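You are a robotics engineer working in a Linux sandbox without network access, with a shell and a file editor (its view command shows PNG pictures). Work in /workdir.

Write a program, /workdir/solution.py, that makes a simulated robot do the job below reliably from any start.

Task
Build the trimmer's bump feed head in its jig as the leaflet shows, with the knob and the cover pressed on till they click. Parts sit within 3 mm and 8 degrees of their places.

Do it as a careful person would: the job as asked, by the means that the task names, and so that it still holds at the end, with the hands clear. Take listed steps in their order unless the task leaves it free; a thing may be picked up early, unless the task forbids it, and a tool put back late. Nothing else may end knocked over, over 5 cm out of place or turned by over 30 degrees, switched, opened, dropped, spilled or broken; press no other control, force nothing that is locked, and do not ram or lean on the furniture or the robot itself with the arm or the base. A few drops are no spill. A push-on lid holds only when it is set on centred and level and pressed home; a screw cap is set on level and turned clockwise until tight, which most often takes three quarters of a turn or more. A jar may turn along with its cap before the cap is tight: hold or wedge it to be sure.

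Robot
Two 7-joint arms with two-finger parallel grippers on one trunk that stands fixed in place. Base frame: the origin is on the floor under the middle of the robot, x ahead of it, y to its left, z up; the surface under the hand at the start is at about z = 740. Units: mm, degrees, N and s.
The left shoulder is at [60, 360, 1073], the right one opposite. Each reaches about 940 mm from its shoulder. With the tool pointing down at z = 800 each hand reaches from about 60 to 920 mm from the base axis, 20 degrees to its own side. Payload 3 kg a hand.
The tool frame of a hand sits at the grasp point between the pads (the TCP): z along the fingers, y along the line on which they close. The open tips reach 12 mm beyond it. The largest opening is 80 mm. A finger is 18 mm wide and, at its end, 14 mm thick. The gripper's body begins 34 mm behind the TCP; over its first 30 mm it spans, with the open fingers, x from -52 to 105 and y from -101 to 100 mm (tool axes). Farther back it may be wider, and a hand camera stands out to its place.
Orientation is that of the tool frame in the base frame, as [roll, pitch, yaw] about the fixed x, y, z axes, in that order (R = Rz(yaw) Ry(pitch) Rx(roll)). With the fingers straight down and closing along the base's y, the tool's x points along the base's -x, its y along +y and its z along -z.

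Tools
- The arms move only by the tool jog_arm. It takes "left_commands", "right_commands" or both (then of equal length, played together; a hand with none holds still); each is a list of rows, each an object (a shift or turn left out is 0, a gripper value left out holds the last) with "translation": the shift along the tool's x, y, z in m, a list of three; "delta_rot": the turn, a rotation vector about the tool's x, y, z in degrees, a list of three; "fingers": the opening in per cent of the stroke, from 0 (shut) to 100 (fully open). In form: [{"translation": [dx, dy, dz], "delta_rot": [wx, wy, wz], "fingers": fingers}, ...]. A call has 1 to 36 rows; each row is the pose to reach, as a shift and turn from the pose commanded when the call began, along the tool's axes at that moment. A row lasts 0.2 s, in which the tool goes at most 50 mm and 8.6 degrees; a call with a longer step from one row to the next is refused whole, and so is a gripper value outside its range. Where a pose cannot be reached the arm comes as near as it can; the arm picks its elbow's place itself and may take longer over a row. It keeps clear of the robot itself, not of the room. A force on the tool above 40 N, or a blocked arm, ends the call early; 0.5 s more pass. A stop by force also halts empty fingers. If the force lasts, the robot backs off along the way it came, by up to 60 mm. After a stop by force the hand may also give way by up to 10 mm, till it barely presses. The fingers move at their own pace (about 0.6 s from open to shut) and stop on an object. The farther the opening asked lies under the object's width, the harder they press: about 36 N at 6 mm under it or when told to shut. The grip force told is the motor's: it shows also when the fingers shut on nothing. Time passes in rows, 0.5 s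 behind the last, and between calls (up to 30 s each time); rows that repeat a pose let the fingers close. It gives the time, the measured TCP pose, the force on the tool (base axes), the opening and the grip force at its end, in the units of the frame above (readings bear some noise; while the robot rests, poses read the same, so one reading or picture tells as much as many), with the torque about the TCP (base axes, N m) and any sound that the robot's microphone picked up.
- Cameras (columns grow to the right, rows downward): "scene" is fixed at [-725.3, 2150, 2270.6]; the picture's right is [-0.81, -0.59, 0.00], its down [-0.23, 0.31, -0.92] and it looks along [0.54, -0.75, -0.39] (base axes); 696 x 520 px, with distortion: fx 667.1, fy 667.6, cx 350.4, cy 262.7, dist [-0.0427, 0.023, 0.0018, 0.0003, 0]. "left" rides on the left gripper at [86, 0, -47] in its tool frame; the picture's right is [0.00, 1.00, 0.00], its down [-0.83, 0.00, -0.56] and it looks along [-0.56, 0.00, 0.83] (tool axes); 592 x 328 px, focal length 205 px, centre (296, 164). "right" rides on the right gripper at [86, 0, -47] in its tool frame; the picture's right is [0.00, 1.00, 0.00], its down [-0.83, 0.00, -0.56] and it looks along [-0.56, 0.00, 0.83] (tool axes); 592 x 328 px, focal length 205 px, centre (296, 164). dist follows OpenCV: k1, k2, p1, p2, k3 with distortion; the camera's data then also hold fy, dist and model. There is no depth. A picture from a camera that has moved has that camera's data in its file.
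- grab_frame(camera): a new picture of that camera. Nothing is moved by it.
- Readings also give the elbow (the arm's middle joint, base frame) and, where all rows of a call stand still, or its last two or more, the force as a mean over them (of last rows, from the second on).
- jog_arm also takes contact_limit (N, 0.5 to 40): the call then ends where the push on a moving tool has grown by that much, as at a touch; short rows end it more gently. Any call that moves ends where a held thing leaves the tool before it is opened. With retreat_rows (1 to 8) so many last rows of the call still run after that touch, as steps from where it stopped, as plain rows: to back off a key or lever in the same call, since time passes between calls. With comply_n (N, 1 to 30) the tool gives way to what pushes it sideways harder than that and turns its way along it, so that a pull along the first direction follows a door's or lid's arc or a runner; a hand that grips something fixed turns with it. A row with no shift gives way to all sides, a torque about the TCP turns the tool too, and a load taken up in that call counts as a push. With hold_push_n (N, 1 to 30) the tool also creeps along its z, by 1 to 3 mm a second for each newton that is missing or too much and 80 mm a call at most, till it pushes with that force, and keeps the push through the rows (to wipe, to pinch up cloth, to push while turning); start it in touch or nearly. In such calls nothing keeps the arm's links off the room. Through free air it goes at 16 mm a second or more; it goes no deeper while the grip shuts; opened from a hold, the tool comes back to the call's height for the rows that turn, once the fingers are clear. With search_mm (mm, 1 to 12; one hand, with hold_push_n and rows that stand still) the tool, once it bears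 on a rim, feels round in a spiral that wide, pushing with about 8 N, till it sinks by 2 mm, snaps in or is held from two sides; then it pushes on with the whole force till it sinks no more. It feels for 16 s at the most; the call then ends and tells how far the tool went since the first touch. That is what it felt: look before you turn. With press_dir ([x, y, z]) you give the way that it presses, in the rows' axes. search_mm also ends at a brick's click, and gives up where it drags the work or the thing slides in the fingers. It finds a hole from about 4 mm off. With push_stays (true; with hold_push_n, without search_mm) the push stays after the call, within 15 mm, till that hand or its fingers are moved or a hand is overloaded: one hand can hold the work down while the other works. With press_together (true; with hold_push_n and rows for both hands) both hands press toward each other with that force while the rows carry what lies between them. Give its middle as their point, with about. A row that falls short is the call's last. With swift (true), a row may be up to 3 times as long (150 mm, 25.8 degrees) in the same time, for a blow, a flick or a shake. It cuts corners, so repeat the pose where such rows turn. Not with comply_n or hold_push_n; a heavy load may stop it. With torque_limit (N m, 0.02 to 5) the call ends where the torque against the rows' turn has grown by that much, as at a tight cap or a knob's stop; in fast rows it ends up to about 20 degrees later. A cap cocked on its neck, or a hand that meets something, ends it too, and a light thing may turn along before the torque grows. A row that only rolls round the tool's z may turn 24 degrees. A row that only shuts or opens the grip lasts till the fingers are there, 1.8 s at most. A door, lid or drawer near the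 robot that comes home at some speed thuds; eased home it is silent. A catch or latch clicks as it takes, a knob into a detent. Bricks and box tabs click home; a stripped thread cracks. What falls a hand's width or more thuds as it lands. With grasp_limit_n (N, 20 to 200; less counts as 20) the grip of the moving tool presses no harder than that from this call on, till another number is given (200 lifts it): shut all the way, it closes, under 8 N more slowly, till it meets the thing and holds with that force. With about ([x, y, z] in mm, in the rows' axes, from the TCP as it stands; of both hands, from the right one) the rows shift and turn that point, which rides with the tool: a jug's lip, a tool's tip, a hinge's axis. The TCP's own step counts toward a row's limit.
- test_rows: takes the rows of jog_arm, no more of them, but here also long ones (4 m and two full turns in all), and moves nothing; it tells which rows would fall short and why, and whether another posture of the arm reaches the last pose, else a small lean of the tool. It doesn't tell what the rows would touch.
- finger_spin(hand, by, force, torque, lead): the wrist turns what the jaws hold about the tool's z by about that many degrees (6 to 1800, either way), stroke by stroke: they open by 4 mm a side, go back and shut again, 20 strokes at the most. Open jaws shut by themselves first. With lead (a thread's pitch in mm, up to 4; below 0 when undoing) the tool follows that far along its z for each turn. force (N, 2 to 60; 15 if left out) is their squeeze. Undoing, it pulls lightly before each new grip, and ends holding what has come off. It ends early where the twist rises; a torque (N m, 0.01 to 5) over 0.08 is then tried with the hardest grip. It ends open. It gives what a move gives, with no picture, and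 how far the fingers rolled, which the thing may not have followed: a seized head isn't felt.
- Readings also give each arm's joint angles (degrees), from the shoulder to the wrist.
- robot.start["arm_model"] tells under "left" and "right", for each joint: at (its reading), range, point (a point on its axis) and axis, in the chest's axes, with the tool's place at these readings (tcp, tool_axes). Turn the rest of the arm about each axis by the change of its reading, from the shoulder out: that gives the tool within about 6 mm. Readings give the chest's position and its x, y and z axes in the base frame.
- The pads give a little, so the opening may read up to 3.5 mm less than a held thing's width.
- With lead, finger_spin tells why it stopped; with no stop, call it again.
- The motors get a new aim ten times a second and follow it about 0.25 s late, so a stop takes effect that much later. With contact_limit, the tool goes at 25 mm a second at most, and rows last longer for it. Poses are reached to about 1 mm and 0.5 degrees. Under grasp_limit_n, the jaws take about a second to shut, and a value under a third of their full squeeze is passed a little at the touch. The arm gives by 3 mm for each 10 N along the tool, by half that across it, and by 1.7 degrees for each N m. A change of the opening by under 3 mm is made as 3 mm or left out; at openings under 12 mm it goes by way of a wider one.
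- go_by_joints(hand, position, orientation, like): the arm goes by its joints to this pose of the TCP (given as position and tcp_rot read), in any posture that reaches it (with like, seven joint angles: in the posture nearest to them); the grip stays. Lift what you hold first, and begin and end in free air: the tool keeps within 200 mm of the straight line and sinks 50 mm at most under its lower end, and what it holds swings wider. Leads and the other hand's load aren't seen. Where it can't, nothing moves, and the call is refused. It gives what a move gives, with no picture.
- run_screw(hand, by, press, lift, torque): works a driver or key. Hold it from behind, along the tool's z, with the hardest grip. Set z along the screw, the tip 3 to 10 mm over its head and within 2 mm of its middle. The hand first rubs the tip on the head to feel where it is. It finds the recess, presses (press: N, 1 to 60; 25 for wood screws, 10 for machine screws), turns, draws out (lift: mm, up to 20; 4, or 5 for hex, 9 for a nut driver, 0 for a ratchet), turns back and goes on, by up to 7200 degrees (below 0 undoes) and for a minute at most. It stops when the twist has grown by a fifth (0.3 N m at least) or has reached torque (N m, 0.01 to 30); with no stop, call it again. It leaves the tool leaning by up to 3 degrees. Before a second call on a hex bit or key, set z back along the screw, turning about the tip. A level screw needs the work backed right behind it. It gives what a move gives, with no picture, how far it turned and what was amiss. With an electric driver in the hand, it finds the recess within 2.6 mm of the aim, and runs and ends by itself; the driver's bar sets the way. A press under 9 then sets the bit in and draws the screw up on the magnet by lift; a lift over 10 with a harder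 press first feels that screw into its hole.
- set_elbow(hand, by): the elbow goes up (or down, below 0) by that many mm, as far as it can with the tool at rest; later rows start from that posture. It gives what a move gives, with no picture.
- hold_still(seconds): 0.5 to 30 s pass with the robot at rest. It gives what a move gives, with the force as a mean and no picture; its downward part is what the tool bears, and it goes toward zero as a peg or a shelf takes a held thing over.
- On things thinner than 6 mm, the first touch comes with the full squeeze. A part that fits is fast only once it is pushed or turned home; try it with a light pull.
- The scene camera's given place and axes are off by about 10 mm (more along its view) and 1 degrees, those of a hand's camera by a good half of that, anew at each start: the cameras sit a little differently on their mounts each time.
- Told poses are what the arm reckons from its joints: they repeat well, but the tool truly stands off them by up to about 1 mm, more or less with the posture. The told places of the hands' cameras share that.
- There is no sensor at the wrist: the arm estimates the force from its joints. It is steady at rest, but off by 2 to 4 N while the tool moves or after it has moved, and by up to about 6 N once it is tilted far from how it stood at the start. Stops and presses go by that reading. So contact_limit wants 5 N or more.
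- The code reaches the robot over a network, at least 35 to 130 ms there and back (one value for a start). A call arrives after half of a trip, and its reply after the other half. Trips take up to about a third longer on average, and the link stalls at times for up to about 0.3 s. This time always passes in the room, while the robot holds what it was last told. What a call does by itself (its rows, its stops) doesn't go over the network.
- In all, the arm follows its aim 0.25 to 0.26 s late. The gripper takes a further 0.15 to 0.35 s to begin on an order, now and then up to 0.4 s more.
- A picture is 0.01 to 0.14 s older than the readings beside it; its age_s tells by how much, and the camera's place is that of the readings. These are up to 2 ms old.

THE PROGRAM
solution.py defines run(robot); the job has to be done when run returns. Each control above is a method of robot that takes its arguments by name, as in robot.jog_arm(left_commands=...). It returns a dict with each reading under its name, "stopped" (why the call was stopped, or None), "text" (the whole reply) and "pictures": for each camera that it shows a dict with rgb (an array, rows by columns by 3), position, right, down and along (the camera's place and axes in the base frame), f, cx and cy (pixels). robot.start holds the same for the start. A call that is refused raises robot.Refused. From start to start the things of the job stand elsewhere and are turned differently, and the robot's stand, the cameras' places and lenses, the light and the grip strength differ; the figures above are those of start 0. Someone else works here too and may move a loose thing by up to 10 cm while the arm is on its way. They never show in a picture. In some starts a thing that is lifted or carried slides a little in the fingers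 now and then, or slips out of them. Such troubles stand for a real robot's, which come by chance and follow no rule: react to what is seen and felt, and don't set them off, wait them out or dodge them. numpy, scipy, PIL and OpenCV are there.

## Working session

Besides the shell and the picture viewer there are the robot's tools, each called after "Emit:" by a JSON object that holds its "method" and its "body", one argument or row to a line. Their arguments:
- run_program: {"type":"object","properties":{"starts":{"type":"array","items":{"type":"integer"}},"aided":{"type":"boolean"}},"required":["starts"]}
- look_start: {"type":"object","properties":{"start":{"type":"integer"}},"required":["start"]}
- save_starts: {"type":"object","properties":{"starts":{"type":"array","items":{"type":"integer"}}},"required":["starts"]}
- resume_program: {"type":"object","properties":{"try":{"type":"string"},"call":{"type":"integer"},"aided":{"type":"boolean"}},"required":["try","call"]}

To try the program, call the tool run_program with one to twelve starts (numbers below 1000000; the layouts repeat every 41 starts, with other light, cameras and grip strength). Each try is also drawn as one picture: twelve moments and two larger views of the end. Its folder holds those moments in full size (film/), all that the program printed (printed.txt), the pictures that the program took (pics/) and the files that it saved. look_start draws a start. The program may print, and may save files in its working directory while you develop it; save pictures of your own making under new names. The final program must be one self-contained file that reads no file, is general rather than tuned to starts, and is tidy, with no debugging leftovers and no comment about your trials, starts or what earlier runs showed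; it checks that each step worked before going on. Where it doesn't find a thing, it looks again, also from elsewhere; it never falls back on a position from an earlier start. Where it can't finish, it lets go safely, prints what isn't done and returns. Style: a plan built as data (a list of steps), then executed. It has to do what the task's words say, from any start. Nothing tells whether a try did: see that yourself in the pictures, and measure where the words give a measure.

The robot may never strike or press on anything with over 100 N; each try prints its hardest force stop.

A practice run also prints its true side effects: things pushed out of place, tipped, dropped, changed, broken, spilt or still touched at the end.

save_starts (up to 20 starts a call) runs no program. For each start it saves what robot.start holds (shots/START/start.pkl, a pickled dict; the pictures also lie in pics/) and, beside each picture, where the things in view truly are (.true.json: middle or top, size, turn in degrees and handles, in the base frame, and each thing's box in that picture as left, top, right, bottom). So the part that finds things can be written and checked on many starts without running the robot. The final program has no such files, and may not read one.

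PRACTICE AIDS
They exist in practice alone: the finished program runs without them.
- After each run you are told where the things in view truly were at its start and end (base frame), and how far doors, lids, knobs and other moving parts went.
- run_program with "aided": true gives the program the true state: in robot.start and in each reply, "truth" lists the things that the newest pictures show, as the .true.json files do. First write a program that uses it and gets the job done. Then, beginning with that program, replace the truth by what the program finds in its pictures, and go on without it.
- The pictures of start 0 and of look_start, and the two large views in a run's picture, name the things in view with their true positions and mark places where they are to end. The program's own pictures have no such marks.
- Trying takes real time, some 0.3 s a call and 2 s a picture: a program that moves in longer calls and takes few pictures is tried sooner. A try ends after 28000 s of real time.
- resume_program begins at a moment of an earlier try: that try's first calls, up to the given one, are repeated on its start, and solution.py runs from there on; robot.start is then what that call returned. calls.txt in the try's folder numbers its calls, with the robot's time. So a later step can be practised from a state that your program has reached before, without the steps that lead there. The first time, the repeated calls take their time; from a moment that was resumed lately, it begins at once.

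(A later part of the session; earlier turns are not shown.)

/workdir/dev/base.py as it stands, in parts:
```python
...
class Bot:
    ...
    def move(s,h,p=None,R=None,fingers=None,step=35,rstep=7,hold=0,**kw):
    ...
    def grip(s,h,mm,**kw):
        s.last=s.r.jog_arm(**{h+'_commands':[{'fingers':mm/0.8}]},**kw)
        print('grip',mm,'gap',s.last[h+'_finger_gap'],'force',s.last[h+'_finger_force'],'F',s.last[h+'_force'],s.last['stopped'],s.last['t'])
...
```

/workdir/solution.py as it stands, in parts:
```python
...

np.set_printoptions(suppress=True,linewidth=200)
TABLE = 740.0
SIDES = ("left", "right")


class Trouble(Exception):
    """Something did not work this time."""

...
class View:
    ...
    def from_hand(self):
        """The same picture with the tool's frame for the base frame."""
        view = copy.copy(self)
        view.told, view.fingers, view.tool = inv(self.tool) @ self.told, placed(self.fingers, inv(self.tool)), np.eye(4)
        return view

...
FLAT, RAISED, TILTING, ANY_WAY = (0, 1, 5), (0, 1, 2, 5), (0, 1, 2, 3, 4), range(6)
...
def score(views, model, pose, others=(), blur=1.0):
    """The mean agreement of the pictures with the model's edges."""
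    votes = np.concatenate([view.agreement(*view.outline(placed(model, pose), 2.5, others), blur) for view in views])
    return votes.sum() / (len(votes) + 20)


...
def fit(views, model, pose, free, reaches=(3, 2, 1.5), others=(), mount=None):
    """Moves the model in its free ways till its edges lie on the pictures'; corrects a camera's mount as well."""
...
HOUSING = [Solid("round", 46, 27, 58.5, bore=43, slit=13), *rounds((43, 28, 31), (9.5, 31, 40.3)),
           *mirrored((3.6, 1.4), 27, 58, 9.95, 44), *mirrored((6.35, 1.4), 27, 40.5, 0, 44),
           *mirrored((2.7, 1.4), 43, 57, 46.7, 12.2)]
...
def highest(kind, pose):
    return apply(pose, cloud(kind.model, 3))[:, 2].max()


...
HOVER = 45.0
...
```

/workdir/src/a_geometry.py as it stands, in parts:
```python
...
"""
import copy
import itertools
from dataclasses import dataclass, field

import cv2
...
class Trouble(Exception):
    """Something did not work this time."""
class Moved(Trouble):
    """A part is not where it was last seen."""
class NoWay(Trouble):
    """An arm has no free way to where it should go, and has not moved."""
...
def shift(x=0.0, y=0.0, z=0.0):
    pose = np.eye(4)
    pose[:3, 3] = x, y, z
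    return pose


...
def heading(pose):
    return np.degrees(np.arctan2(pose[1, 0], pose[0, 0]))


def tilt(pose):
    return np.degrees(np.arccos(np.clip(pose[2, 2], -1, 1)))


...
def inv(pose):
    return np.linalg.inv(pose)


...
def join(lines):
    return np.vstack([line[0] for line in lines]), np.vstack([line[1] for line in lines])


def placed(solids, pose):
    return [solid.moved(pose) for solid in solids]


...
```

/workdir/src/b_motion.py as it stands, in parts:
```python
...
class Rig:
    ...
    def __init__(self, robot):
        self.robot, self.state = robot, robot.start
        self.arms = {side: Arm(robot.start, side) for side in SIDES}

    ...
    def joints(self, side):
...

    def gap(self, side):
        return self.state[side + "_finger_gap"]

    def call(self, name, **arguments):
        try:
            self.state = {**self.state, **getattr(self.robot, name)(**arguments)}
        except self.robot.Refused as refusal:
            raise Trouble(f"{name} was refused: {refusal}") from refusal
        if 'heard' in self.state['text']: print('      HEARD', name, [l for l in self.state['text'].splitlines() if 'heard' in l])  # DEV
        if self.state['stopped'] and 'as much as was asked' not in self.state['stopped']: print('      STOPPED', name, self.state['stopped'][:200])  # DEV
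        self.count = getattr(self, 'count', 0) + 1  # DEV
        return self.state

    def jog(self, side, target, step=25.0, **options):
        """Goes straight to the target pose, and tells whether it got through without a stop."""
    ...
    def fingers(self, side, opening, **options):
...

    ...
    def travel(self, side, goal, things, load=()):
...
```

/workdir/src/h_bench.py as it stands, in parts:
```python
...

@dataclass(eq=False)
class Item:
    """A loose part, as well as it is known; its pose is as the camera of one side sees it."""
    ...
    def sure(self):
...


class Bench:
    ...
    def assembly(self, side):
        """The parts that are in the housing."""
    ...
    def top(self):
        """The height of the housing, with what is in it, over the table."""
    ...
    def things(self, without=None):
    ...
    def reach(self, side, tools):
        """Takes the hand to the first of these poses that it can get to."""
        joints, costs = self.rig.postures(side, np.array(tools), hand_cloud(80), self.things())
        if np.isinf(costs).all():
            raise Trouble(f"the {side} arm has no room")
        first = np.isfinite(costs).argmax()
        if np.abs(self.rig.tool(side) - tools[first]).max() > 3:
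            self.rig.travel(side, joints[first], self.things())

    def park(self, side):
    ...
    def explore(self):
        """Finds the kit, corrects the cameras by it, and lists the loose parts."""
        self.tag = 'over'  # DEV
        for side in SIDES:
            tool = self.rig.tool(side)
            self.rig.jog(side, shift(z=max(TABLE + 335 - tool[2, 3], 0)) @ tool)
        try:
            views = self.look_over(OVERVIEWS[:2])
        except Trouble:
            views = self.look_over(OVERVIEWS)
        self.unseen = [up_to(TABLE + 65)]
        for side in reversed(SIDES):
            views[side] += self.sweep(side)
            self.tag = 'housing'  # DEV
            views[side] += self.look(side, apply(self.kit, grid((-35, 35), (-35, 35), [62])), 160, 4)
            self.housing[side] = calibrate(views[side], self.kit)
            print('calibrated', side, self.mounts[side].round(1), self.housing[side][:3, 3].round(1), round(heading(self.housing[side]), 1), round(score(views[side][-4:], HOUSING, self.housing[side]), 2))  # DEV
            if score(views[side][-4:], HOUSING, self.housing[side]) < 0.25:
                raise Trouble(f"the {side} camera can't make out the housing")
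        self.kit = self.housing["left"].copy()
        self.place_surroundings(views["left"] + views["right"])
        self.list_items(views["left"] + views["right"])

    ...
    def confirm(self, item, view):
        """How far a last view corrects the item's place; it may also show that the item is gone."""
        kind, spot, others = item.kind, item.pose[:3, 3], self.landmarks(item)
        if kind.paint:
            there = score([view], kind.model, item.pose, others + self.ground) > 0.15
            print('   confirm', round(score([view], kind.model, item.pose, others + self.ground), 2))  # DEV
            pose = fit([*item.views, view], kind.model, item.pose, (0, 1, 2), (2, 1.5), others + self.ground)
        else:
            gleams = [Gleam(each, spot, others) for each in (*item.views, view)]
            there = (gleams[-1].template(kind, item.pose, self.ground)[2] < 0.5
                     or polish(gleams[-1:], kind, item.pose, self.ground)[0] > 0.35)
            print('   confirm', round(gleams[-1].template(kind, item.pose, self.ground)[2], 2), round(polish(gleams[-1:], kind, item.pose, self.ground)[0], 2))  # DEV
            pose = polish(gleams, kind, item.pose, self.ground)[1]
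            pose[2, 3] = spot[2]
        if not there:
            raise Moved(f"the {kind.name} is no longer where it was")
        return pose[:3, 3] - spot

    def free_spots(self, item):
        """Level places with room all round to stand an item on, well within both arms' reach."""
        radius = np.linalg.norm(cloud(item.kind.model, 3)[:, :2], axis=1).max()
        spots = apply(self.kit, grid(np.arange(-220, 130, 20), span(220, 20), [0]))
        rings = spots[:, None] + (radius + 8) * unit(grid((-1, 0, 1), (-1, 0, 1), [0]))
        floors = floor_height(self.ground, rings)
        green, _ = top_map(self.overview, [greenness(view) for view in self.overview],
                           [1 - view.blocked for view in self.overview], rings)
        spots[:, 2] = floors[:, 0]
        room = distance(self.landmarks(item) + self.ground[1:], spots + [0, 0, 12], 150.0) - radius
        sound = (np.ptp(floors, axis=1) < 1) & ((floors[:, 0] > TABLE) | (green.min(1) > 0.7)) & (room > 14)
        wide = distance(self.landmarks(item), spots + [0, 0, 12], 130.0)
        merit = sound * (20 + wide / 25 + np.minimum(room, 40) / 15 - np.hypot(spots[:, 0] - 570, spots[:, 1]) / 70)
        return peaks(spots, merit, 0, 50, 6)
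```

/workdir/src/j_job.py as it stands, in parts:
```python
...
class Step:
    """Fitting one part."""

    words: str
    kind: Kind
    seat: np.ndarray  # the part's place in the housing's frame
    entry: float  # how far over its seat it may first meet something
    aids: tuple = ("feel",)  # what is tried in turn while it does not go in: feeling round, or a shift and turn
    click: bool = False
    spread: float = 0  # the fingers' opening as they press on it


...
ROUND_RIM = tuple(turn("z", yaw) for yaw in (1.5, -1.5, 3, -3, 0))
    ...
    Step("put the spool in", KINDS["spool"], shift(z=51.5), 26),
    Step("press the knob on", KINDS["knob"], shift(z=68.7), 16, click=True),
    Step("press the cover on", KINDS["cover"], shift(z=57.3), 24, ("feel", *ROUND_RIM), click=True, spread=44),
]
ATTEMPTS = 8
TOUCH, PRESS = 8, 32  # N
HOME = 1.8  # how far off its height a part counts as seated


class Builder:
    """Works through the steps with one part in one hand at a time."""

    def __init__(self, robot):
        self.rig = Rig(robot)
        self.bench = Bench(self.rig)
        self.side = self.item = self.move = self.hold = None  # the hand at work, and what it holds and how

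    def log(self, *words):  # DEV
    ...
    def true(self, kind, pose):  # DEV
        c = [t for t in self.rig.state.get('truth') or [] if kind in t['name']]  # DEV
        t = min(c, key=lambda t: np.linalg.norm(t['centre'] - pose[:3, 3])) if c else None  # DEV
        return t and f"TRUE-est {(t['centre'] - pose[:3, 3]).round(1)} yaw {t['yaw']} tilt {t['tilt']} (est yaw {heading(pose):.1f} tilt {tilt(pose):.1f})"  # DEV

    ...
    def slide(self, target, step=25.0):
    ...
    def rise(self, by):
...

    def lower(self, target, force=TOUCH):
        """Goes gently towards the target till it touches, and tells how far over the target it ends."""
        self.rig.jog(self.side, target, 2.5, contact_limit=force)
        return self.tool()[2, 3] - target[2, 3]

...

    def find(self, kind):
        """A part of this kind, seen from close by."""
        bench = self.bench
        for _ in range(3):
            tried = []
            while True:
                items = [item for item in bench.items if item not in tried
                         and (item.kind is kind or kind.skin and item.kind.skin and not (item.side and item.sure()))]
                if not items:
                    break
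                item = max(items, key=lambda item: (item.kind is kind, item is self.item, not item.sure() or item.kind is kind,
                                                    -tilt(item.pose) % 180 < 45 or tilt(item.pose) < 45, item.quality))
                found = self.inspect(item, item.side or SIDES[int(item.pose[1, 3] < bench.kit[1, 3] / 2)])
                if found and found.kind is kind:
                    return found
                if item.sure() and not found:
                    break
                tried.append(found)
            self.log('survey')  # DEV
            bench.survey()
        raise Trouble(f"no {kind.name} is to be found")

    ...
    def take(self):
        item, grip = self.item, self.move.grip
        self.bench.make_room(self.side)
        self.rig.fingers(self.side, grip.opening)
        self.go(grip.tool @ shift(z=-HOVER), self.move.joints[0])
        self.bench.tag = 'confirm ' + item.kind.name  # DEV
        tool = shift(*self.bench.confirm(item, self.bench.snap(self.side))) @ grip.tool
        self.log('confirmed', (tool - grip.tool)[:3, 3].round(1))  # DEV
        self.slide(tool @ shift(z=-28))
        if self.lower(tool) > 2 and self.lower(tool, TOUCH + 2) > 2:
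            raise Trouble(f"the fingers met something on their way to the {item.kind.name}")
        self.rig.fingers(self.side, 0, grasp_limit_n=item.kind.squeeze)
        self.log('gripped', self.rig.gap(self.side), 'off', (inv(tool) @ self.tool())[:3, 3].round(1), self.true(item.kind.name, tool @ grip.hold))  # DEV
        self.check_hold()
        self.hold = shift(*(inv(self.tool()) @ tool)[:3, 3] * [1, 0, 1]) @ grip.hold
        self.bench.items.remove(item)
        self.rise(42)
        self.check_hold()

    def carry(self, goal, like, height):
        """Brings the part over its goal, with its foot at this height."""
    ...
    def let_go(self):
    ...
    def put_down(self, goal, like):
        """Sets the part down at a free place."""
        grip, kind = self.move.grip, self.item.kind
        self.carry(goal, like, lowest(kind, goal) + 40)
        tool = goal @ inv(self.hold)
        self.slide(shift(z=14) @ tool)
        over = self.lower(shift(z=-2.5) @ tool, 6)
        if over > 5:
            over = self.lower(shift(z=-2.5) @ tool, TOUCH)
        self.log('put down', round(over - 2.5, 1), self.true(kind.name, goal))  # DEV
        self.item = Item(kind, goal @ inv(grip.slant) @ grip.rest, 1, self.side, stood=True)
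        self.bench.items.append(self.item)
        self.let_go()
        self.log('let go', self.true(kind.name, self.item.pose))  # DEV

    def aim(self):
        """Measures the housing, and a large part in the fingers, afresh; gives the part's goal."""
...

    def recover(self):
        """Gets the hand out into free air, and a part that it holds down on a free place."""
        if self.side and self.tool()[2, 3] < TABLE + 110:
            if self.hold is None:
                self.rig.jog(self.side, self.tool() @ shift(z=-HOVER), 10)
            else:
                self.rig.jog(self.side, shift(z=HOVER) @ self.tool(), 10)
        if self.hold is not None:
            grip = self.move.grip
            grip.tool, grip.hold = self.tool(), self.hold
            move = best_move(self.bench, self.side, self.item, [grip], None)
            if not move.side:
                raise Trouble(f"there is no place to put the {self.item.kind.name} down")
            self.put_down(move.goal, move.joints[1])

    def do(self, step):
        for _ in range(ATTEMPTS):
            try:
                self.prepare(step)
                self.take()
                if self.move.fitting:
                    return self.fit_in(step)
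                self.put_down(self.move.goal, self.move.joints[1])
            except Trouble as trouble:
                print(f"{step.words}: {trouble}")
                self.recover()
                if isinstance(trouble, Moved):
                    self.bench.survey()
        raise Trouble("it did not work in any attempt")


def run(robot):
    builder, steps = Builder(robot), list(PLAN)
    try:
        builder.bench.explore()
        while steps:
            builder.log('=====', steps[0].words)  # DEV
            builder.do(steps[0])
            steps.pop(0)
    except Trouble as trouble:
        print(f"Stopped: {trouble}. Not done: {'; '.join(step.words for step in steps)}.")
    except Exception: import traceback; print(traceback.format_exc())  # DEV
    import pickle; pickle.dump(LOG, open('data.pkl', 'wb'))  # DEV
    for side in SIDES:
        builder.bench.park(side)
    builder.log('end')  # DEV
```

View /workdir/pics/show.png

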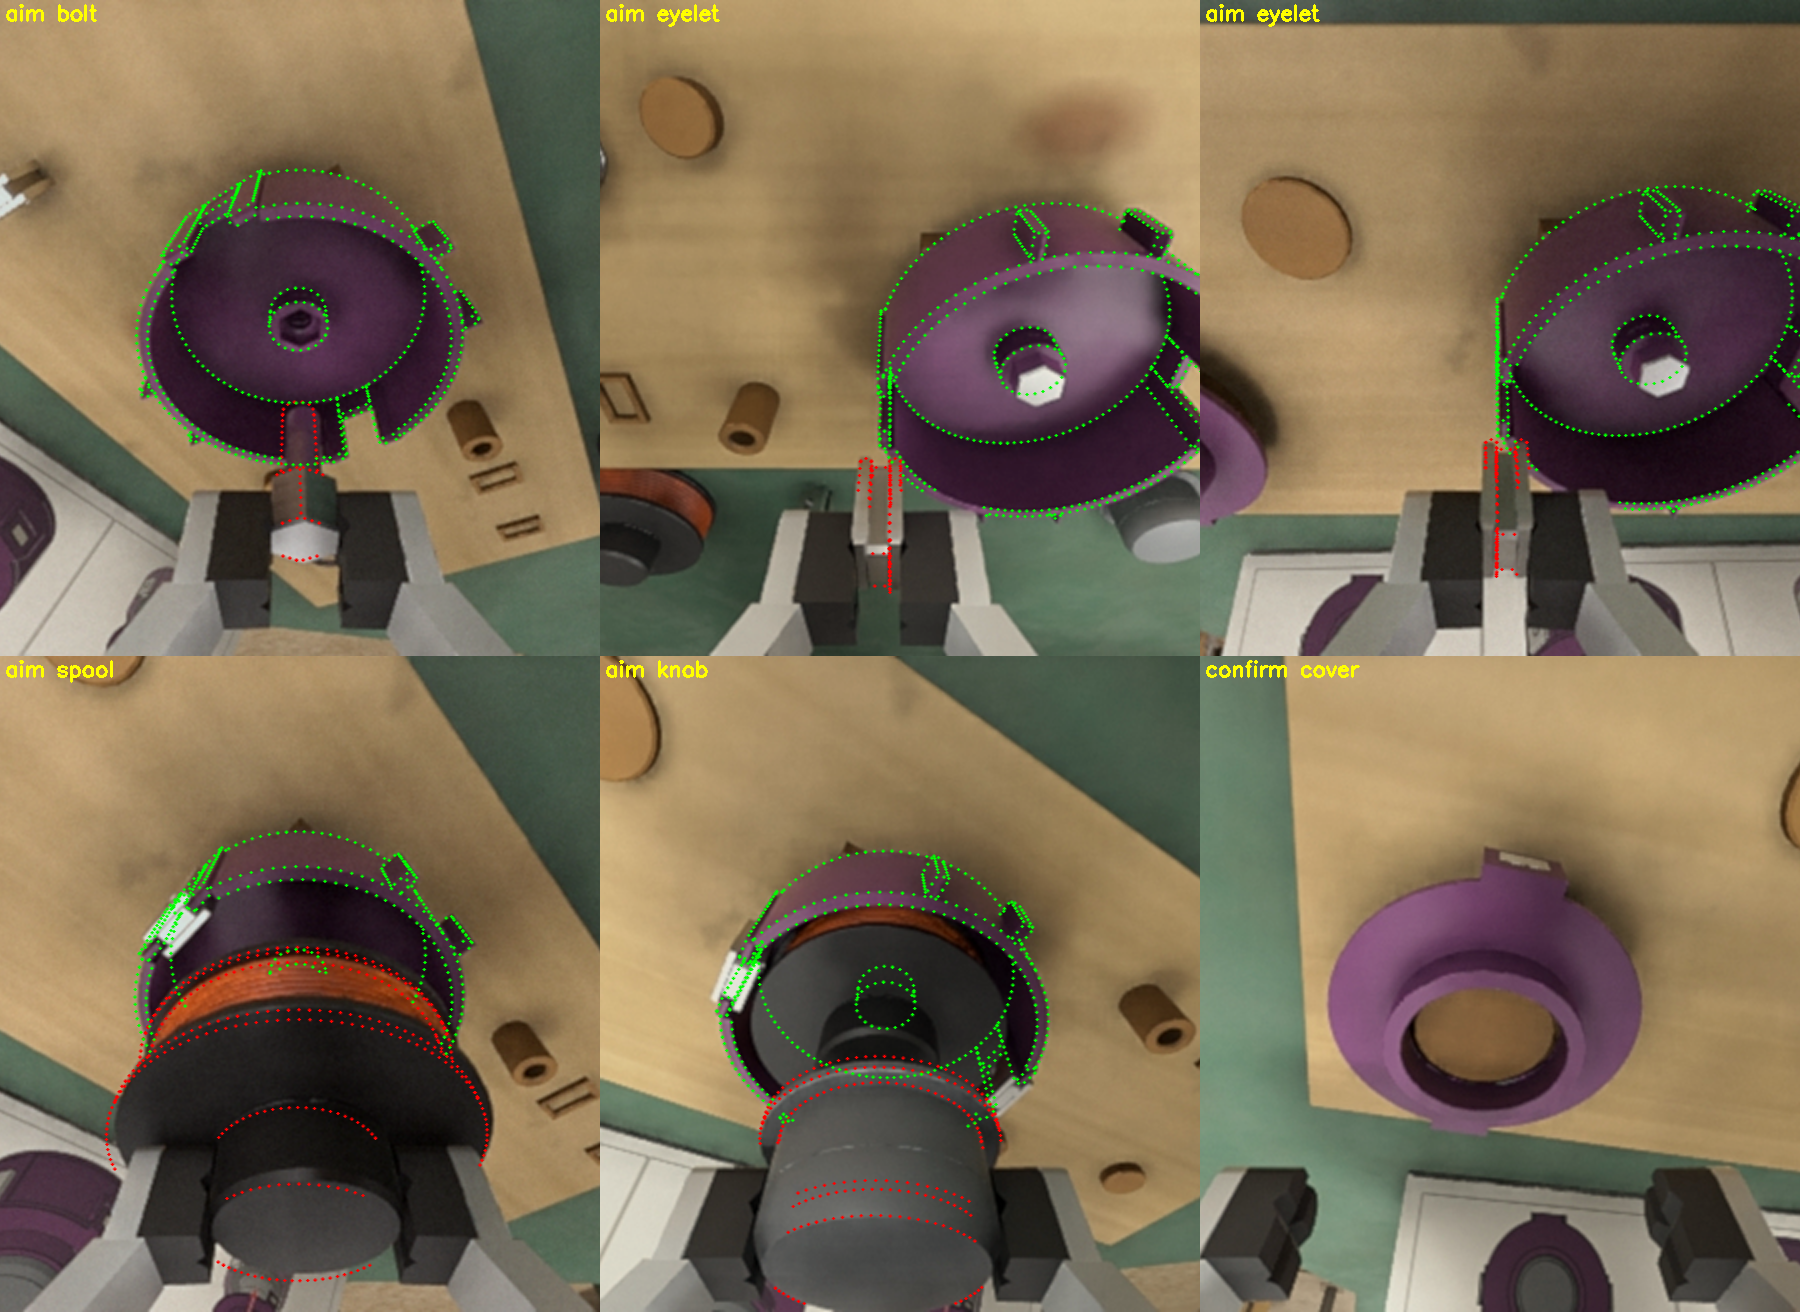

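```bash
cd /workdir; cat > dev/build.py <<'E'
import sys,glob,re
dev='dev' in sys.argv[1:]
def conv(l):
    if '# DEV' not in l: return l
    return l.replace('print(','dprint(') if dev and not re.match(r'from [a-z]_\w+ import',l) else ''
text='\n\n'.join(''.join(map(conv,open(n))).strip('\n')+'\n' for n in sorted(glob.glob('/workdir/src/[a-z]_*.py')))
text=re.sub(r'\n{4,}','\n\n\n',text); text=re.sub(r'\n{3,}(?=    )','\n\n',text)
if dev: text=text.replace('\nTABLE = ','''
np.set_printoptions(suppress=True,linewidth=200)
import builtins
LOGFILE=open('log.txt','w')
def dprint(*a): builtins.print(*a,file=LOGFILE,flush=True)
def print(*a): dprint('!!!',*a); builtins.print(*a)
TABLE = ''',1)
open('/workdir/solution.py','w').write(text)
compile(text,'s','exec'); print(len(text.splitlines()),'lines')
E
cd src; python3 - <<'E'
s=open('b_motion.py').read()
s=s.replace('''        self.robot, self.state = robot, robot.start
''','''        self.robot, self.state, self.clicks = robot, robot.start, 0
''')
s=s.replace('''        if 'heard' in self.state''','''        self.clicks += bool(re.search(r"heard.*(snap|click)", self.state["text"]))
        if 'heard' in self.state''')
s=s.replace("'as much as was asked' not in self.state['stopped']:","'as much as was asked' not in self.state['stopped'] and 'it sank' not in self.state['stopped']:")
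open('b_motion.py','w').write(s)
s=open('a_geometry.py').read()
s=s.replace("import itertools\n","import itertools\nimport re\n")
open('a_geometry.py','w').write(s)
s=open('h_bench.py').read()
s=s.replace('''        if np.isinf(costs).all():
            raise Trouble(f"the {side} arm has no room")
        first = np.isfinite(costs).argmax()
        if np.abs(self.rig.tool(side) - tools[first]).max() > 3:
            self.rig.travel(side, joints[first], self.things())
''','''        for k in np.flatnonzero(np.isfinite(costs)):
            with contextlib.suppress(NoWay):
                if np.abs(self.rig.tool(side) - tools[k]).max() > 3:
                    self.rig.travel(side, joints[k], self.things())
                return
        raise NoWay(f"the {side} arm has no room")
''')
s=s.replace('''            self.rig.jog(side, shift(z=max(TABLE + 335 - tool[2, 3], 0)) @ tool)
''','''            self.rig.jog(side, shift(z=max(TABLE + 335 - tool[2, 3], 0)) @ tool)
        with contextlib.suppress(NoWay):
            self.park("left")
''')
open('h_bench.py','w').write(s)
s=open('a_geometry.py').read()
s=s.replace("import copy\n","import contextlib\nimport copy\n")
open('a_geometry.py','w').write(s)

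s=open('j_job.py').read()
a=s.index('    def lower(self'); b=s.index('    def find(self')
s=s[:a]+'''    def bear_down(self, target, force=TOUCH):
        """Goes gently down till it bears on something, a little past the target at most; tells how far over it."""
        self.rig.jog(self.side, shift(z=-3 - GIVE * force) @ target, 2.5, contact_limit=force)
        return self.tool()[2, 3] - target[2, 3]

    def check_hold(self):
        least, most = self.move.grip.widths
        if not 0.75 * least - 1 < self.rig.gap(self.side) < most + 2:
            self.log('gap', self.rig.gap(self.side))  # DEV
            self.hold = None
            raise Moved(f"the {self.item.kind.name} is not in the fingers")

'''+s[b:]
s=s.replace('''                item = max(items, key=lambda item: (item.kind is kind, item is self.item, not item.sure() or item.kind is kind,
                                                    -tilt(item.pose) % 180 < 45 or tilt(item.pose) < 45, item.quality))
''','''                item = max(items, key=lambda item: (item.kind is kind, item.stood, item.quality))
''')
s=s.replace('''        if self.lower(tool) > 2 and self.lower(tool, TOUCH + 2) > 2:
''','''        for force in (TOUCH, TOUCH + 2):
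            self.rig.jog(self.side, tool, 2.5, contact_limit=force)
            if (inv(tool) @ self.tool())[2, 3] > -2:
                break
        else:
''')
s=s.replace('''        over = self.lower(shift(z=-2.5) @ tool, 6)
        if over > 5:
            over = self.lower(shift(z=-2.5) @ tool, TOUCH)
        self.log('put down', round(over - 2.5, 1), self.true(kind.name, goal))  # DEV
''','''        if self.bear_down(tool, 6) > 2.5:
            self.bear_down(tool)
        self.log('put down', round((self.tool() - tool)[2, 3], 1), self.true(kind.name, goal))  # DEV
''')
a=s.index('        if kind.paint:\n            hold = fit'); b=s.index('    def recover(self')
s=s[:a]+'''        if kind.paint:
            close = [view.from_hand()]
            holds = [fit(close, kind.model, self.hold, free, (8, 6, 4, 2, 1.5)) for free in (RAISED, ANY_WAY)]
            straight, tilted = (score(close, kind.model, hold) for hold in holds)
            for hold in holds: self.log('in hand', (hold - self.hold)[:3, 3].round(1), Rotation.from_matrix((hold @ inv(self.hold))[:3, :3]).as_rotvec(degrees=True).round(1), round(score(close, kind.model, hold), 2), round(score(close, kind.model, self.hold), 2))  # DEV
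            self.hold = holds[int(tilted > 1.2 * straight)]
        others = placed(kind.model, view.tool @ self.hold) + bench.assembly(self.side)
        housing = fit([view], HOUSING, housing, FLAT, (5, 3, 2, 1.5), others)
        self.log('housing', (housing - bench.housing[self.side])[:3, 3].round(1), round(heading(housing @ inv(bench.housing[self.side])), 1), round(score([view], HOUSING, housing, others), 2), self.true('housing', housing @ shift(z=35.9)))  # DEV
        if score([view], HOUSING, housing, others) < 0.15:
            raise Trouble("the housing is not where it was")
        bench.housing[self.side] = housing
        return housing @ goal

    def guide_in(self, step, goal):
        """Lowers the part towards its seat, with the step's aids where it sticks; tells how far over it it ends."""
        def sink(pose):
            over = self.bear_down(pose @ inv(self.hold))
            self.log('   sunk', round(over, 1), 'off', (inv(pose) @ self.tool() @ self.hold)[:2, 3].round(1), self.true(step.kind.name, self.tool() @ self.hold), self.rig.state[self.side + '_force'])  # DEV
            return over

        over = sink(goal)
        for aid in step.aids:
            if over < HOME + step.click:
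                break
            if aid is FEEL:
                self.rig.call("jog_arm", **{self.side + "_commands": [{}] * 3}, hold_push_n=10, search_mm=4,
                              press_dir=(-self.tool()[2, :3]).tolist())
                self.log('   felt', self.rig.state['text'].splitlines()[-1][:200])  # DEV
                over = sink(shift(*(self.tool() @ self.hold - goal)[:2, 3]) @ goal)
            elif over > step.entry - 7:
                self.rise(4)
                self.slide(shift(z=over + 3) @ goal @ aid @ inv(self.hold))
                over = sink(goal @ aid)
        self.check_hold()
        return over

    def press(self, step, goal, force):
        """Presses on the part with the fingertips, and tells how far over its seat it then is."""
        tool = goal @ inv(self.move.grip.hold)
        edge = tool[:3, :3] @ [9 * np.clip(-12 * tool[2, 0], -1, 1), 0, 12]
        tool[:3, 3] = [*goal[:2, 3], highest(step.kind, goal)] - edge
        self.rig.fingers(self.side, step.spread)
        self.slide(shift(z=16) @ tool)
        over = self.bear_down(tool, force)
        self.log('pressed', round(over, 1), self.true(step.kind.name, goal))  # DEV
        self.rise(HOVER)
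        return over

    def fit_in(self, step):
        self.carry(self.move.goal, self.move.joints[1], TABLE + self.bench.top() + 20)
        goal, clicks = self.aim(), self.rig.clicks
        self.slide(shift(z=step.entry + 9) @ goal @ inv(self.hold), 12)
        over = self.guide_in(step, goal)
        if over > step.entry - 6:
            raise Trouble(f"the {step.kind.name} does not go in")
        if step.click and self.rig.clicks == clicks:
            over = self.bear_down(shift(z=-over) @ self.tool(), PRESS)
            self.log('pushed', round(over, 1), self.rig.clicks - clicks, self.true(step.kind.name, goal))  # DEV
        self.let_go()
        self.bench.fitted.append((step.kind, inv(self.bench.housing[self.side]) @ goal))
        over = self.press(step, goal, PRESS if step.click and self.rig.clicks == clicks else TOUCH)
        if abs(over) > HOME or step.click and self.rig.clicks == clicks:
            print('NOT HOME', step.words, over)

'''+s[b:]
s=s.replace('''            if self.hold is None:
                self.rig.jog(self.side, self.tool() @ shift(z=-HOVER), 10)
''','''            if self.hold is None:
                self.rig.fingers(self.side, max(self.move.grip.opening, self.rig.gap(self.side)))
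                self.rig.jog(self.side, self.tool() @ shift(z=-HOVER), 10)
''')
s=s.replace('''    aids: tuple = ("feel",)  # what''','''    aids: tuple = (FEEL,)  # what''').replace('("feel", *ROUND_RIM), click=True','(FEEL, *ROUND_RIM), click=5').replace('16, click=True)','16, click=3)')
s=s.replace('''    click: bool = False
''','''    click: float = 0  # how far over its seat it may rest before it is pressed on
''')
s=s.replace('''@dataclass
class Step:''','''FEEL = "feel round for the way in"


@dataclass
class Step:''')
s=s.replace("TOUCH, PRESS = 8, 32  # N\n","TOUCH, PRESS = 8, 32  # N\nGIVE = 0.35  # how far the arm gives for each N\n")
s=s.replace("ATTEMPTS = 8","ATTEMPTS = 6")
s=s.replace('''        raise Trouble(f"no {kind.name} is to be found")''','''        raise Lost(f"no {kind.name} is to be found")''')
s=s.replace('''class Builder:''','''class Lost(Exception):
    """The job can't go on."""


class Builder:''').replace('''        raise Trouble("it did not work in any attempt")''','''        raise Lost("it did not work in any attempt")''').replace('''    except Trouble as trouble:
        print(f"Stopped''','''    except (Trouble, Lost) as trouble:
        print(f"Stopped''')
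s=s.replace("    except Exception: import traceback; print(traceback.format_exc())  # DEV","    except Exception: import traceback, sys; print(traceback.format_exc()); sys.stdout.write(traceback.format_exc()[-600:])  # DEV")
open('j_job.py','w').write(s)
E
cd ..; python3 dev/build.py dev
```

```text
1744 lines
```

Emit:
{"method": "run_program", "body": {
  "starts": [0,26,3,23],
  "aided": true
}}

```text
start 0: the program ran to its end; ended at 370 s after 195 calls; force stops 0; side effects: none; picture: runs/020_start0/film.png
truly, at the start (base frame, mm): arbor bolt middle [630.0, -133.0, 770.0], turned -96.0 degrees; line eyelet middle [747.0, -113.0, 763.0], turned 8.0 degrees; line eyelet middle [583.0, 160.0, 749.0], turned -136.0 degrees; bump spring middle [606.0, 242.0, 752.0], turned -147.0 degrees; wound line spool middle [576.0, 13.0, 758.0], turned 118.0 degrees; bump knob middle [632.0, -232.0, 767.0], turned -151.0 degrees; trimmer head cover middle [745.0, -200.0, 769.0], turned -90.0 degrees; trimmer head housing middle [695.0, -20.0, 776.0], turned -90.0 degrees; trimmer head kit board middle [715.0, -20.0, 758.0], turned -90.0 degrees; orange t-shirt middle [684.0, -422.0, 777.0], its own corners (two of the hem, then the upper outer ends) [[613.0, -421.0, 741.0], [683.0, -408.0, 742.0], [736.0, -511.0, 741.0], [635.0, -347.0, 742.0]], the middle of its top edge [773.0, -433.0, 745.0], 18% lying open
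truly, at the end (base frame, mm): arbor bolt middle [695.0, -20.0, 771.0], turned 150.0 degrees; line eyelet middle [695.0, 24.0, 789.0], turned 90.0 degrees; line eyelet middle [695.0, -64.0, 789.0], turned -90.0 degrees; bump spring middle [378.0, -65.0, 752.0], turned 14.0 degrees; wound line spool middle [576.0, 13.0, 758.0], turned 118.0 degrees; bump knob middle [632.0, -232.0, 767.0], turned -151.0 degrees; trimmer head cover middle [745.0, -200.0, 769.0], turned -90.0 degrees; orange t-shirt middle [684.0, -422.0, 777.0], its own corners (two of the hem, then the upper outer ends) [[613.0, -421.0, 741.0], [683.0, -408.0, 742.0], [736.0, -511.0, 741.0], [635.0, -347.0, 742.0]], the middle of its top edge [773.0, -433.0, 745.0], 18% lying open
put the spring over the boss: the left arm did not get where it was sent: stopped (left hand): the held thing left the tool; the commanded pose is now the measured one
Stopped: the spring is not in the fingers. Not done: put the spring over the boss; put the spool in; press the knob on; press the cover on.

start 26: the program ran to its end; ended at 478 s after 266 calls; force stops 0; side effects: none; picture: runs/020_start26/film.png
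truly, at the start (base frame, mm): arbor bolt middle [626.0, 106.0, 770.0], turned -63.0 degrees; line eyelet middle [752.0, -48.0, 763.0], turned 88.0 degrees; line eyelet middle [576.0, 113.0, 749.0], turned -146.0 degrees; bump spring middle [752.0, 162.0, 767.0], turned 101.0 degrees; wound line spool middle [568.0, 207.0, 758.0], turned 33.0 degrees; bump knob middle [573.0, -67.0, 753.0], turned 13.0 degrees; trimmer head cover middle [745.0, -150.0, 769.0], turned -90.0 degrees; orange t-shirt middle [684.0, -372.0, 777.0], its own corners (two of the hem, then the upper outer ends) [[613.0, -371.0, 741.0], [683.0, -358.0, 742.0], [736.0, -461.0, 741.0], [635.0, -298.0, 742.0]], the middle of its top edge [773.0, -383.0, 745.0], 18% lying open; trimmer head housing middle [695.0, 30.0, 776.0], turned -90.0 degrees; trimmer head kit board middle [715.0, 30.0, 758.0], turned -90.0 degrees
truly, at the end (base frame, mm): line eyelet middle [695.0, 74.0, 789.0], turned -90.0 degrees; line eyelet middle [696.0, -14.0, 789.0], turned -90.0 degrees; wound line spool middle [694.0, 31.0, 792.0], turned -90.0 degrees; bump knob middle [694.0, 31.0, 809.0], turned 12.0 degrees; trimmer head cover middle [694.0, 32.0, 805.0], turned -87.0 degrees; orange t-shirt middle [684.0, -372.0, 777.0], its own corners (two of the hem, then the upper outer ends) [[613.0, -371.0, 741.0], [683.0, -358.0, 742.0], [736.0, -461.0, 741.0], [635.0, -298.0, 742.0]], the middle of its top edge [773.0, -383.0, 745.0], 18% lying open
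NOT HOME press the cover on 9.226555590230419

start 3: the program ran to its end; ended at 503 s after 285 calls; force stops 0; side effects: none; picture: runs/020_start3/film.png
truly, at the start (base frame, mm): arbor bolt middle [779.0, 132.0, 756.0], turned -47.0 degrees; line eyelet middle [662.0, 169.0, 763.0], turned 111.0 degrees; line eyelet middle [751.0, 84.0, 763.0], turned -171.0 degrees; bump spring middle [526.0, -43.0, 753.0], turned -174.0 degrees; wound line spool middle [516.0, 122.0, 758.0], turned -137.0 degrees; bump knob middle [590.0, -281.0, 767.0], turned -127.0 degrees; trimmer head cover middle [695.0, -250.0, 769.0], turned -90.0 degrees; trimmer head housing middle [645.0, -70.0, 776.0], turned -90.0 degrees; trimmer head kit board middle [665.0, -70.0, 758.0], turned -90.0 degrees; orange t-shirt middle [634.0, -472.0, 777.0], its own corners (two of the hem, then the upper outer ends) [[562.0, -471.0, 741.0], [633.0, -458.0, 742.0], [686.0, -561.0, 741.0], [585.0, -398.0, 742.0]], the middle of its top edge [723.0, -483.0, 745.0], 18% lying open; bump feed head leaflet middle [904.0, -47.0, 873.0], turned -90.0 degrees
truly, at the end (base frame, mm): line eyelet middle [645.0, -26.0, 789.0], turned 90.0 degrees; line eyelet middle [645.0, -114.0, 789.0], turned 90.0 degrees; wound line spool middle [644.0, -70.0, 792.0], turned -130.0 degrees; bump knob middle [644.0, -70.0, 809.0], turned -46.0 degrees; trimmer head cover middle [645.0, -70.0, 799.0], turned -90.0 degrees; orange t-shirt middle [634.0, -472.0, 777.0], its own corners (two of the hem, then the upper outer ends) [[562.0, -471.0, 741.0], [633.0, -458.0, 742.0], [686.0, -561.0, 741.0], [585.0, -398.0, 742.0]], the middle of its top edge [723.0, -483.0, 745.0], 18%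 lying open; trimmer head housing middle [645.0, -70.0, 776.0], turned -90.0 degrees; trimmer head kit board middle [665.0, -71.0, 758.0], turned -90.0 degrees

start 23: the program ran to its end; ended at 479 s after 269 calls; force stops 0; side effects: none; picture: runs/020_start23/film.png
truly, at the start (base frame, mm): arbor bolt middle [709.0, -111.0, 770.0], turned -123.0 degrees; line eyelet middle [476.0, 86.0, 749.0], turned -143.0 degrees; line eyelet middle [695.0, -165.0, 763.0], turned 73.0 degrees; bump spring middle [480.0, -213.0, 753.0], turned 74.0 degrees; wound line spool middle [685.0, 145.0, 772.0], turned -69.0 degrees; bump knob middle [465.0, -146.0, 753.0], turned 147.0 degrees; trimmer head cover middle [645.0, -250.0, 769.0], turned -90.0 degrees; orange t-shirt middle [584.0, -472.0, 777.0], its own corners (two of the hem, then the upper outer ends) [[512.0, -471.0, 741.0], [583.0, -458.0, 742.0], [636.0, -561.0, 741.0], [535.0, -398.0, 742.0]], the middle of its top edge [673.0, -483.0, 745.0], 18% lying open; trimmer head housing middle [595.0, -70.0, 776.0], turned -90.0 degrees; trimmer head kit board middle [615.0, -70.0, 758.0], turned -90.0 degrees; bump feed head leaflet middle [871.0, -61.0, 873.0], turned -92.0 degrees
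truly, at the end (base frame, mm): line eyelet middle [595.0, -114.0, 789.0], turned -90.0 degrees; line eyelet middle [594.0, -26.0, 789.0], turned -90.0 degrees; bump spring middle [594.0, -69.0, 783.0], turned 39.0 degrees; wound line spool middle [594.0, -69.0, 792.0], turned -90.0 degrees; bump knob middle [594.0, -69.0, 809.0], turned 46.0 degrees; trimmer head cover middle [595.0, -70.0, 799.0], turned 90.0 degrees; orange t-shirt middle [584.0, -472.0, 777.0], its own corners (two of the hem, then the upper outer ends) [[512.0, -471.0, 741.0], [583.0, -458.0, 742.0], [636.0, -561.0, 741.0], [535.0, -398.0, 742.0]], the middle of its top edge [673.0, -483.0, 745.0], 18% lying open; trimmer head housing middle [595.0, -70.0, 776.0], turned -90.0 degrees; trimmer head kit board middle [615.0, -70.0, 758.0], turned -90.0 degrees
```

```bash
cd /workdir; f(){ grep -v "peak\|   move\|confirm\|made out" runs/$1/log.txt | cut -c1-190; }; f 020_start0 | sed -n '/spring over/,$p'; for s in 26 3 23; do echo ---- $s; f 020_start$s | grep "=====\|sunk\|felt\|in hand\|press\|push\|HEARD\|STOP" | cut -c1-150| sed 's/TRUE-est/T/'; done
```

```text
[153 t288] ===== put the spring over the boss
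[160 t300] prepared spring left stage 9.4 tool [180. -48. -59.] TRUE-est [ 0.6  0.5 -0.4] yaw -147.0 tilt 90 (est yaw 31.0 tilt 90.0)
[168 t317] gripped 23.8 off [0.4 0.5 0.3] TRUE-est [-0.4 -0.5 -0.4] yaw -149.0 tilt 90 (est yaw -149.0 tilt 90.0)
[174 t331] put down 0.6 TRUE-est [0.1 0.1 0.2] yaw 165.0 tilt 14 (est yaw -120.0 tilt 15.0)
[176 t334] let go TRUE-est [ 3.1 -1.9 -2.8] yaw 165.0 tilt 0 (est yaw -120.0 tilt 0.0)
[183 t344] prepared spring left fit 0.9 tool [180.   0.   2.] TRUE-est [ 1.6 -0.2 -0. ] yaw 165.0 tilt 0 (est yaw 2.5 tilt 0.0)
[189 t357] gripped 23.4 off [-0.1 -0.8  0.2] TRUE-est [ 0.6  1.8 -0. ] yaw 166.0 tilt 0 (est yaw 2.5 tilt 0.0)
      STOPPED go_by_joints stopped (left hand): the held thing left the tool; the commanded pose is now the measured one
!!! put the spring over the boss: the left arm did not get where it was sent: stopped (left hand): the held thing left the tool; the commanded pose is now the measured one
[193 t366] gap 0.0
!!! Stopped: the spring is not in the fingers. Not done: put the spring over the boss; put the spool in; press the knob on; press the cover on.
[195 t370] end
---- 26
[71 t104] ===== put the bolt into its socket
[91 t167]    sunk 0.5 off [ 0.3 -1. ] T [-0.6  1.1 -1. ] yaw -30.0 tilt 1 (est yaw 59.8 tilt 0.0) [1.3, -0.7, 0.6]
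[96 t174] pressed 0.4 T [ 0.5  0.8 -0.5] yaw -30.0 tilt 0 (est yaw 59.9 tilt 0.0)
[97 t176] ===== put an eyelet into the left slot
[123 t227]    sunk 0.0 off [-0.  -0.9] T [1.  0.1 0.2] yaw -90.0 tilt 0 (est yaw -179.9 tilt 0.5) [1.3, -1.0, 2.7]
[128 t235] pressed 0.5 T [ 1.  -0.   0.2] yaw -90.0 tilt 0 (est yaw -179.9 tilt 0.0)
[129 t236] ===== put an eyelet into the right slot
[152 t278]    sunk -0.5 off [-0.5 -0.2] T [-0.5 -0.2 -0. ] yaw -90.0 tilt 0 (est yaw 179.5 tilt 0.1) [1.2, -0.4, 1.2]
[157 t286] pressed 0.3 T [-0.   1.  -0.5] yaw -90.0 tilt 1 (est yaw 179.9 tilt 0.0)
[158 t287] ===== put the spring over the boss
[176 t320]    sunk -0.3 off [-0.3 -0.8] T [-0.6 -0.3 -0.2] yaw -117.0 tilt 0 (est yaw 140.1 tilt 0.2) [0.0, 0.8, 1.3]
[181 t328] pressed 0.4 T [ 0.1  0.2 -0.5] yaw -116.0 tilt 0 (est yaw 139.9 tilt 0.0)
[182 t330] ===== put the spool in
[200 t361] in hand [ 1.4 -0.  -0.3] [ 0.   0.  -0.1] 0.45 0.26
[200 t361] in hand [ 1.2 -0.  -0.1] [ 0.1 -1.1 -0.1] 0.48 0.26
[202 t367]    sunk 0.5 off [0.1 0.1] T [ 0.3  1.  -0.5] yaw -87.0 tilt 0 (est yaw -120.5 tilt 0.2) [0.2, -0.9, 1.2]
[207 t375] pressed 0.7 T [ 0.3 -0.1  0. ] yaw -87.0 tilt 0 (est yaw -120.0 tilt 0.0)
[208 t376] ===== press the knob on
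[228 t406] in hand [-0.6 -0.6  0.6] [-0.  -0.  -0.1] 0.35 0.28
[228 t406] in hand [ 0.2 -0.4 -0.7] [ 0.9 -2.4 -0. ] 0.36 0.28
[230 t411]    sunk 0.3 off [0.6 0.7] T [-1.  -0.1  1.3] yaw 14.0 tilt 1 (est yaw 0.1 tilt 0.0) [-0.2, 0.3, 2.2]
      HEARD jog_arm ['heard: snap']
[231 t413] pushed -1.4 1 T [0.6 0.6 0.5] yaw 14.0 tilt 1 (est yaw 0.1 tilt 0.0)
[236 t421] pressed 1.0 T [0.6 0.6 0.5] yaw 15.0 tilt 0 (est yaw 0.1 tilt 0.0)
[237 t422] ===== press the cover on
[253 t448] in hand [-1.7 -0.7  1.1] [-0. -0.  3.] 0.26 0.21
[253 t448] in hand [-2.3  0.4  1.9] [-1.7  0.2  1.4] 0.28 0.21
[255 t453]    sunk 13.3 off [-0.3 -0.5] T [-2.  -0.   1.6] yaw -84.0 tilt 0 (est yaw -179.7 tilt 0.2) [1.9, 1.2, 1.0]
[256 t460]    felt stopped in row 3 (right hand): it sank and bears again, or is held from two sides; the commanded pose is now the measured one
[257 t461]    sunk 7.7 off [-0.1 -0.3] T [-1.9  0.   1.1] yaw -85.0 tilt 6 (est yaw 179.6 tilt 2.3) [-1.2, -1.3, 1.1]
[258 t463] pushed 6.8 0 T [-1.7  3.5  8.9] yaw -85.0 tilt 7 (est yaw -179.9 tilt 0.0)
[263 t472] pressed 9.2 T [-1.7  2.5  7.9] yaw -87.0 tilt 8 (est yaw -179.9 tilt 0.0)
!!! NOT HOME press the cover on 9.226555590230419
---- 3
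[71 t100] ===== put the bolt into its socket
[94 t170]    sunk 0.1 off [0.4 0.5] T [ 0.4 -0.3 -0.3] yaw 149.0 tilt 1 (est yaw -120.2 tilt 0.1) [-1.4, 0.5, 1.5]
[99 t177] pressed 0.0 T [ 0.6 -0.9 -0.2] yaw 150.0 tilt 0 (est yaw -120.0 tilt 0.0)
[100 t179] ===== put an eyelet into the left slot
[117 t210]    sunk -0.0 off [-0.1 -0.7] T [ 0.2 -0.2 -0.2] yaw 90.0 tilt 1 (est yaw -0.1 tilt 0.2) [-1.5, 0.0, 1.0]
[122 t218] pressed 0.0 T [ 1.1 -0.9 -0.2] yaw 90.0 tilt 0 (est yaw -0.0 tilt 0.0)
[123 t219] ===== put an eyelet into the right slot
[162 t283]    sunk -0.1 off [-0.1 -1.3] T [ 0.5 -0.1 -0.1] yaw 90.0 tilt 0 (est yaw -0.2 tilt 0.3) [-0.5, -1.9, 1.1]
[167 t290] pressed -0.1 T [ 0.4 -1.4 -0.2] yaw 90.0 tilt 0 (est yaw -0.2 tilt 0.0)
[168 t292] ===== put the spring over the boss
[190 t326]    sunk -0.1 off [-0.4 -0.2] T [ 0.7  0.9 -1.3] yaw 159.0 tilt 0 (est yaw -20.0 tilt 0.1) [-0.2, 1.0, 3.8]
[195 t335] pressed -0.5 T [ 0.3  0.8 -1.4] yaw 159.0 tilt 0 (est yaw -20.0 tilt 0.0)
[196 t336] ===== put the spool in
[216 t367] in hand [ 0.8 -1.4  0.5] [-0.  -0.  -0.1] 0.52 0.31
[216 t367] in hand [ 0.7 -1.4 -0. ] [-0.2 -2.3 -0.1] 0.46 0.31
[218 t373]    sunk -0.8 off [ 0.4 -0.1] T [ 0.9 -0.9  1.1] yaw -136.0 tilt 0 (est yaw 0.4 tilt 0.2) [-0.8, 1.6, 0.4]
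[223 t380] pressed 0.3 T [ 2.3 -1.1  0.3] yaw -136.0 tilt 0 (est yaw 0.3 tilt 0.0)
[224 t381] ===== press the knob on
[245 t415] in hand [ 0.3 -0.4  1.6] [ 0.  -0.  -0.1] 0.4 0.13
[245 t415] in hand [ 0.2 -0.4  1.6] [ 0.3 -0.3 -0.1] 0.4 0.13
[247 t419]    sunk 10.8 off [ 0.1 -0.6] T [-0.8  1.2  0.1] yaw -48.0 tilt 2 (est yaw 79.6 tilt 0.4) [-0.3, 1.6, 2.2]
[248 t437]    felt chest axes: [[1.0, 0.0, 0.0002], [0.0, 1.0, 0.0], [-0.0002, 0.0, 1.0]]
[249 t438]    sunk -1.0 off [-0.5  0.3] T [-1.1  1.6  0.9] yaw -47.0 tilt 1 (est yaw 79.4 tilt 0.2) [0.0, 0.4, 2.3]
      HEARD jog_arm ['heard: snap']
[250 t440] pushed -2.4 1 T [-0.1  3.2 -1.1] yaw -47.0 tilt 0 (est yaw 79.8 tilt 0.0)
[255 t448] pressed 0.2 T [-0.1  3.2 -1.1] yaw -47.0 tilt 0 (est yaw 79.8 tilt 0.0)
[256 t450] ===== press the cover on
[272 t472] in hand [-0.8  2.   4.3] [ 0.   0.  -1.9] 0.32 0.07
[272 t472] in hand [0.1 1.3 3.7] [ 0.9  0.9 -1.7] 0.3 0.07
[274 t477]    sunk 12.0 off [-1.3 -1.1] T [ 0.3 -2.  -4.6] yaw -88.0 tilt 9 (est yaw -179.8 tilt 0.3) [1.8, 3.3, 0.6]
[275 t486]    felt stopped in row 3 (right hand): it sank and bears again, or is held from two sides; the commanded pose is now the measured one
[276 t487]    sunk 5.6 off [ 0.2 -0.1] T [ 0.6 -0.5 -3.2] yaw -90.0 tilt 1 (est yaw 178.2 tilt 0.5) [0.5, 1.8, 3.9]
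      HEARD jog_arm ['heard: snap']
[277 t490] pushed 0.6 1 T [0.6 1.1 0.3] yaw -90.0 tilt 0 (est yaw -179.9 tilt 0.0)
[282 t497] pressed 0.5 T [0.6 1.1 0.3] yaw -90.0 tilt 0 (est yaw -179.9 tilt 0.0)
---- 23
[73 t111] ===== put the bolt into its socket
[96 t183]    sunk 0.2 off [-0.7 -0.2] T [ 0.2  0.2 -1.1] yaw -29.0 tilt 0 (est yaw 120.0 tilt 0.2) [0.8, 0.4, 1.0]
[101 t191] pressed -0.9 T [ 0.8 -0.3 -0.9] yaw -29.0 tilt 0 (est yaw 120.0 tilt 0.0)
[102 t193] ===== put an eyelet into the left slot
[122 t226]    sunk -0.3 off [-0.1  0.4] T [ 0.6  0.1 -0.6] yaw -90.0 tilt 1 (est yaw 0.3 tilt 0.1) [0.6, 0.7, 0.8]
[127 t234] pressed -0.9 T [ 0.5 -0.6 -0.9] yaw -90.0 tilt 0 (est yaw 0.2 tilt 0.0)
[128 t235] ===== put an eyelet into the right slot
[150 t277]    sunk 0.3 off [-0.2  0.2] T [-1.2 -0.3  0.5] yaw -90.0 tilt 1 (est yaw -179.6 tilt 0.4) [-0.5, 1.1, -0.7]
[155 t284] pressed 0.3 T [-1.1  0.4  0.8] yaw -90.0 tilt 0 (est yaw -179.9 tilt 0.0)
[156 t286] ===== put the spring over the boss
[179 t324]    sunk 0.7 off [-0.3  0.5] T [ 0.9  0.1 -1.6] yaw 39.0 tilt 0 (est yaw -40.1 tilt 0.4) [0.9, 0.3, 0.1]
[184 t333] pressed -0.7 T [ 1.   0.7 -0.9] yaw 39.0 tilt 0 (est yaw -40.0 tilt 0.0)
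[185 t334] ===== put the spool in
[204 t364] in hand [ 0.1 -1.1 -0.7] [ 0.   0.  -0.1] 0.5 0.28
[204 t364] in hand [-0.1 -1.1 -1.4] [ 0.2 -1.8 -0. ] 0.49 0.28
[206 t369]    sunk 0.4 off [-0.3 -0.6] T [-0.5  1.1  0.9] yaw -89.0 tilt 0 (est yaw -19.6 tilt 0.1) [0.5, 1.2, -2.0]
[211 t377] pressed 0.6 T [-1.   0.7  1.3] yaw -89.0 tilt 0 (est yaw -19.6 tilt 0.0)
[212 t379] ===== press the knob on
[232 t415] in hand [-1.2  0.5  0.3] [ 0.  0. -0.] 0.42 0.26
[232 t415] in hand [-1.1  0.5  0.3] [ 0.1  0.1 -0. ] 0.42 0.26
[234 t420]    sunk 0.1 off [-0.3  0. ] T [ 0.2 -1.7  0.2] yaw 48.0 tilt 0 (est yaw -99.5 tilt 0.2) [-0.3, 1.1, 0.3]
      HEARD jog_arm ['heard: snap']
[235 t422] pushed -1.2 1 T [ 1.3 -1.4 -0.6] yaw 48.0 tilt 0 (est yaw -99.9 tilt 0.0)
[240 t430] pressed -0.2 T [ 0.3 -0.4 -0.6] yaw 48.0 tilt 0 (est yaw -99.9 tilt 0.0)
[241 t432] ===== press the cover on
[258 t458] in hand [-2.9 -0.1  3.2] [-0.  -0.  -1.3] 0.29 0.23
[258 t458] in hand [-3.1 -0.1  3. ] [ 2.7 -0.6 -0.8] 0.29 0.23
[260 t464]    sunk 3.1 off [ 0.5 -0. ] T [-2.   0.7  2.7] yaw 90.0 tilt 6 (est yaw 0.1 tilt 0.1) [0.3, -0.1, 1.0]
      HEARD jog_arm ['heard: snap']
[261 t466] pushed -1.9 1 T [ 0.5 -0.4  0.8] yaw 90.0 tilt 0 (est yaw 0.1 tilt 0.0)
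[266 t473] pressed 0.4 T [ 0.5 -0.4  0.8] yaw 90.0 tilt 0 (est yaw 0.1 tilt 0.0)
```

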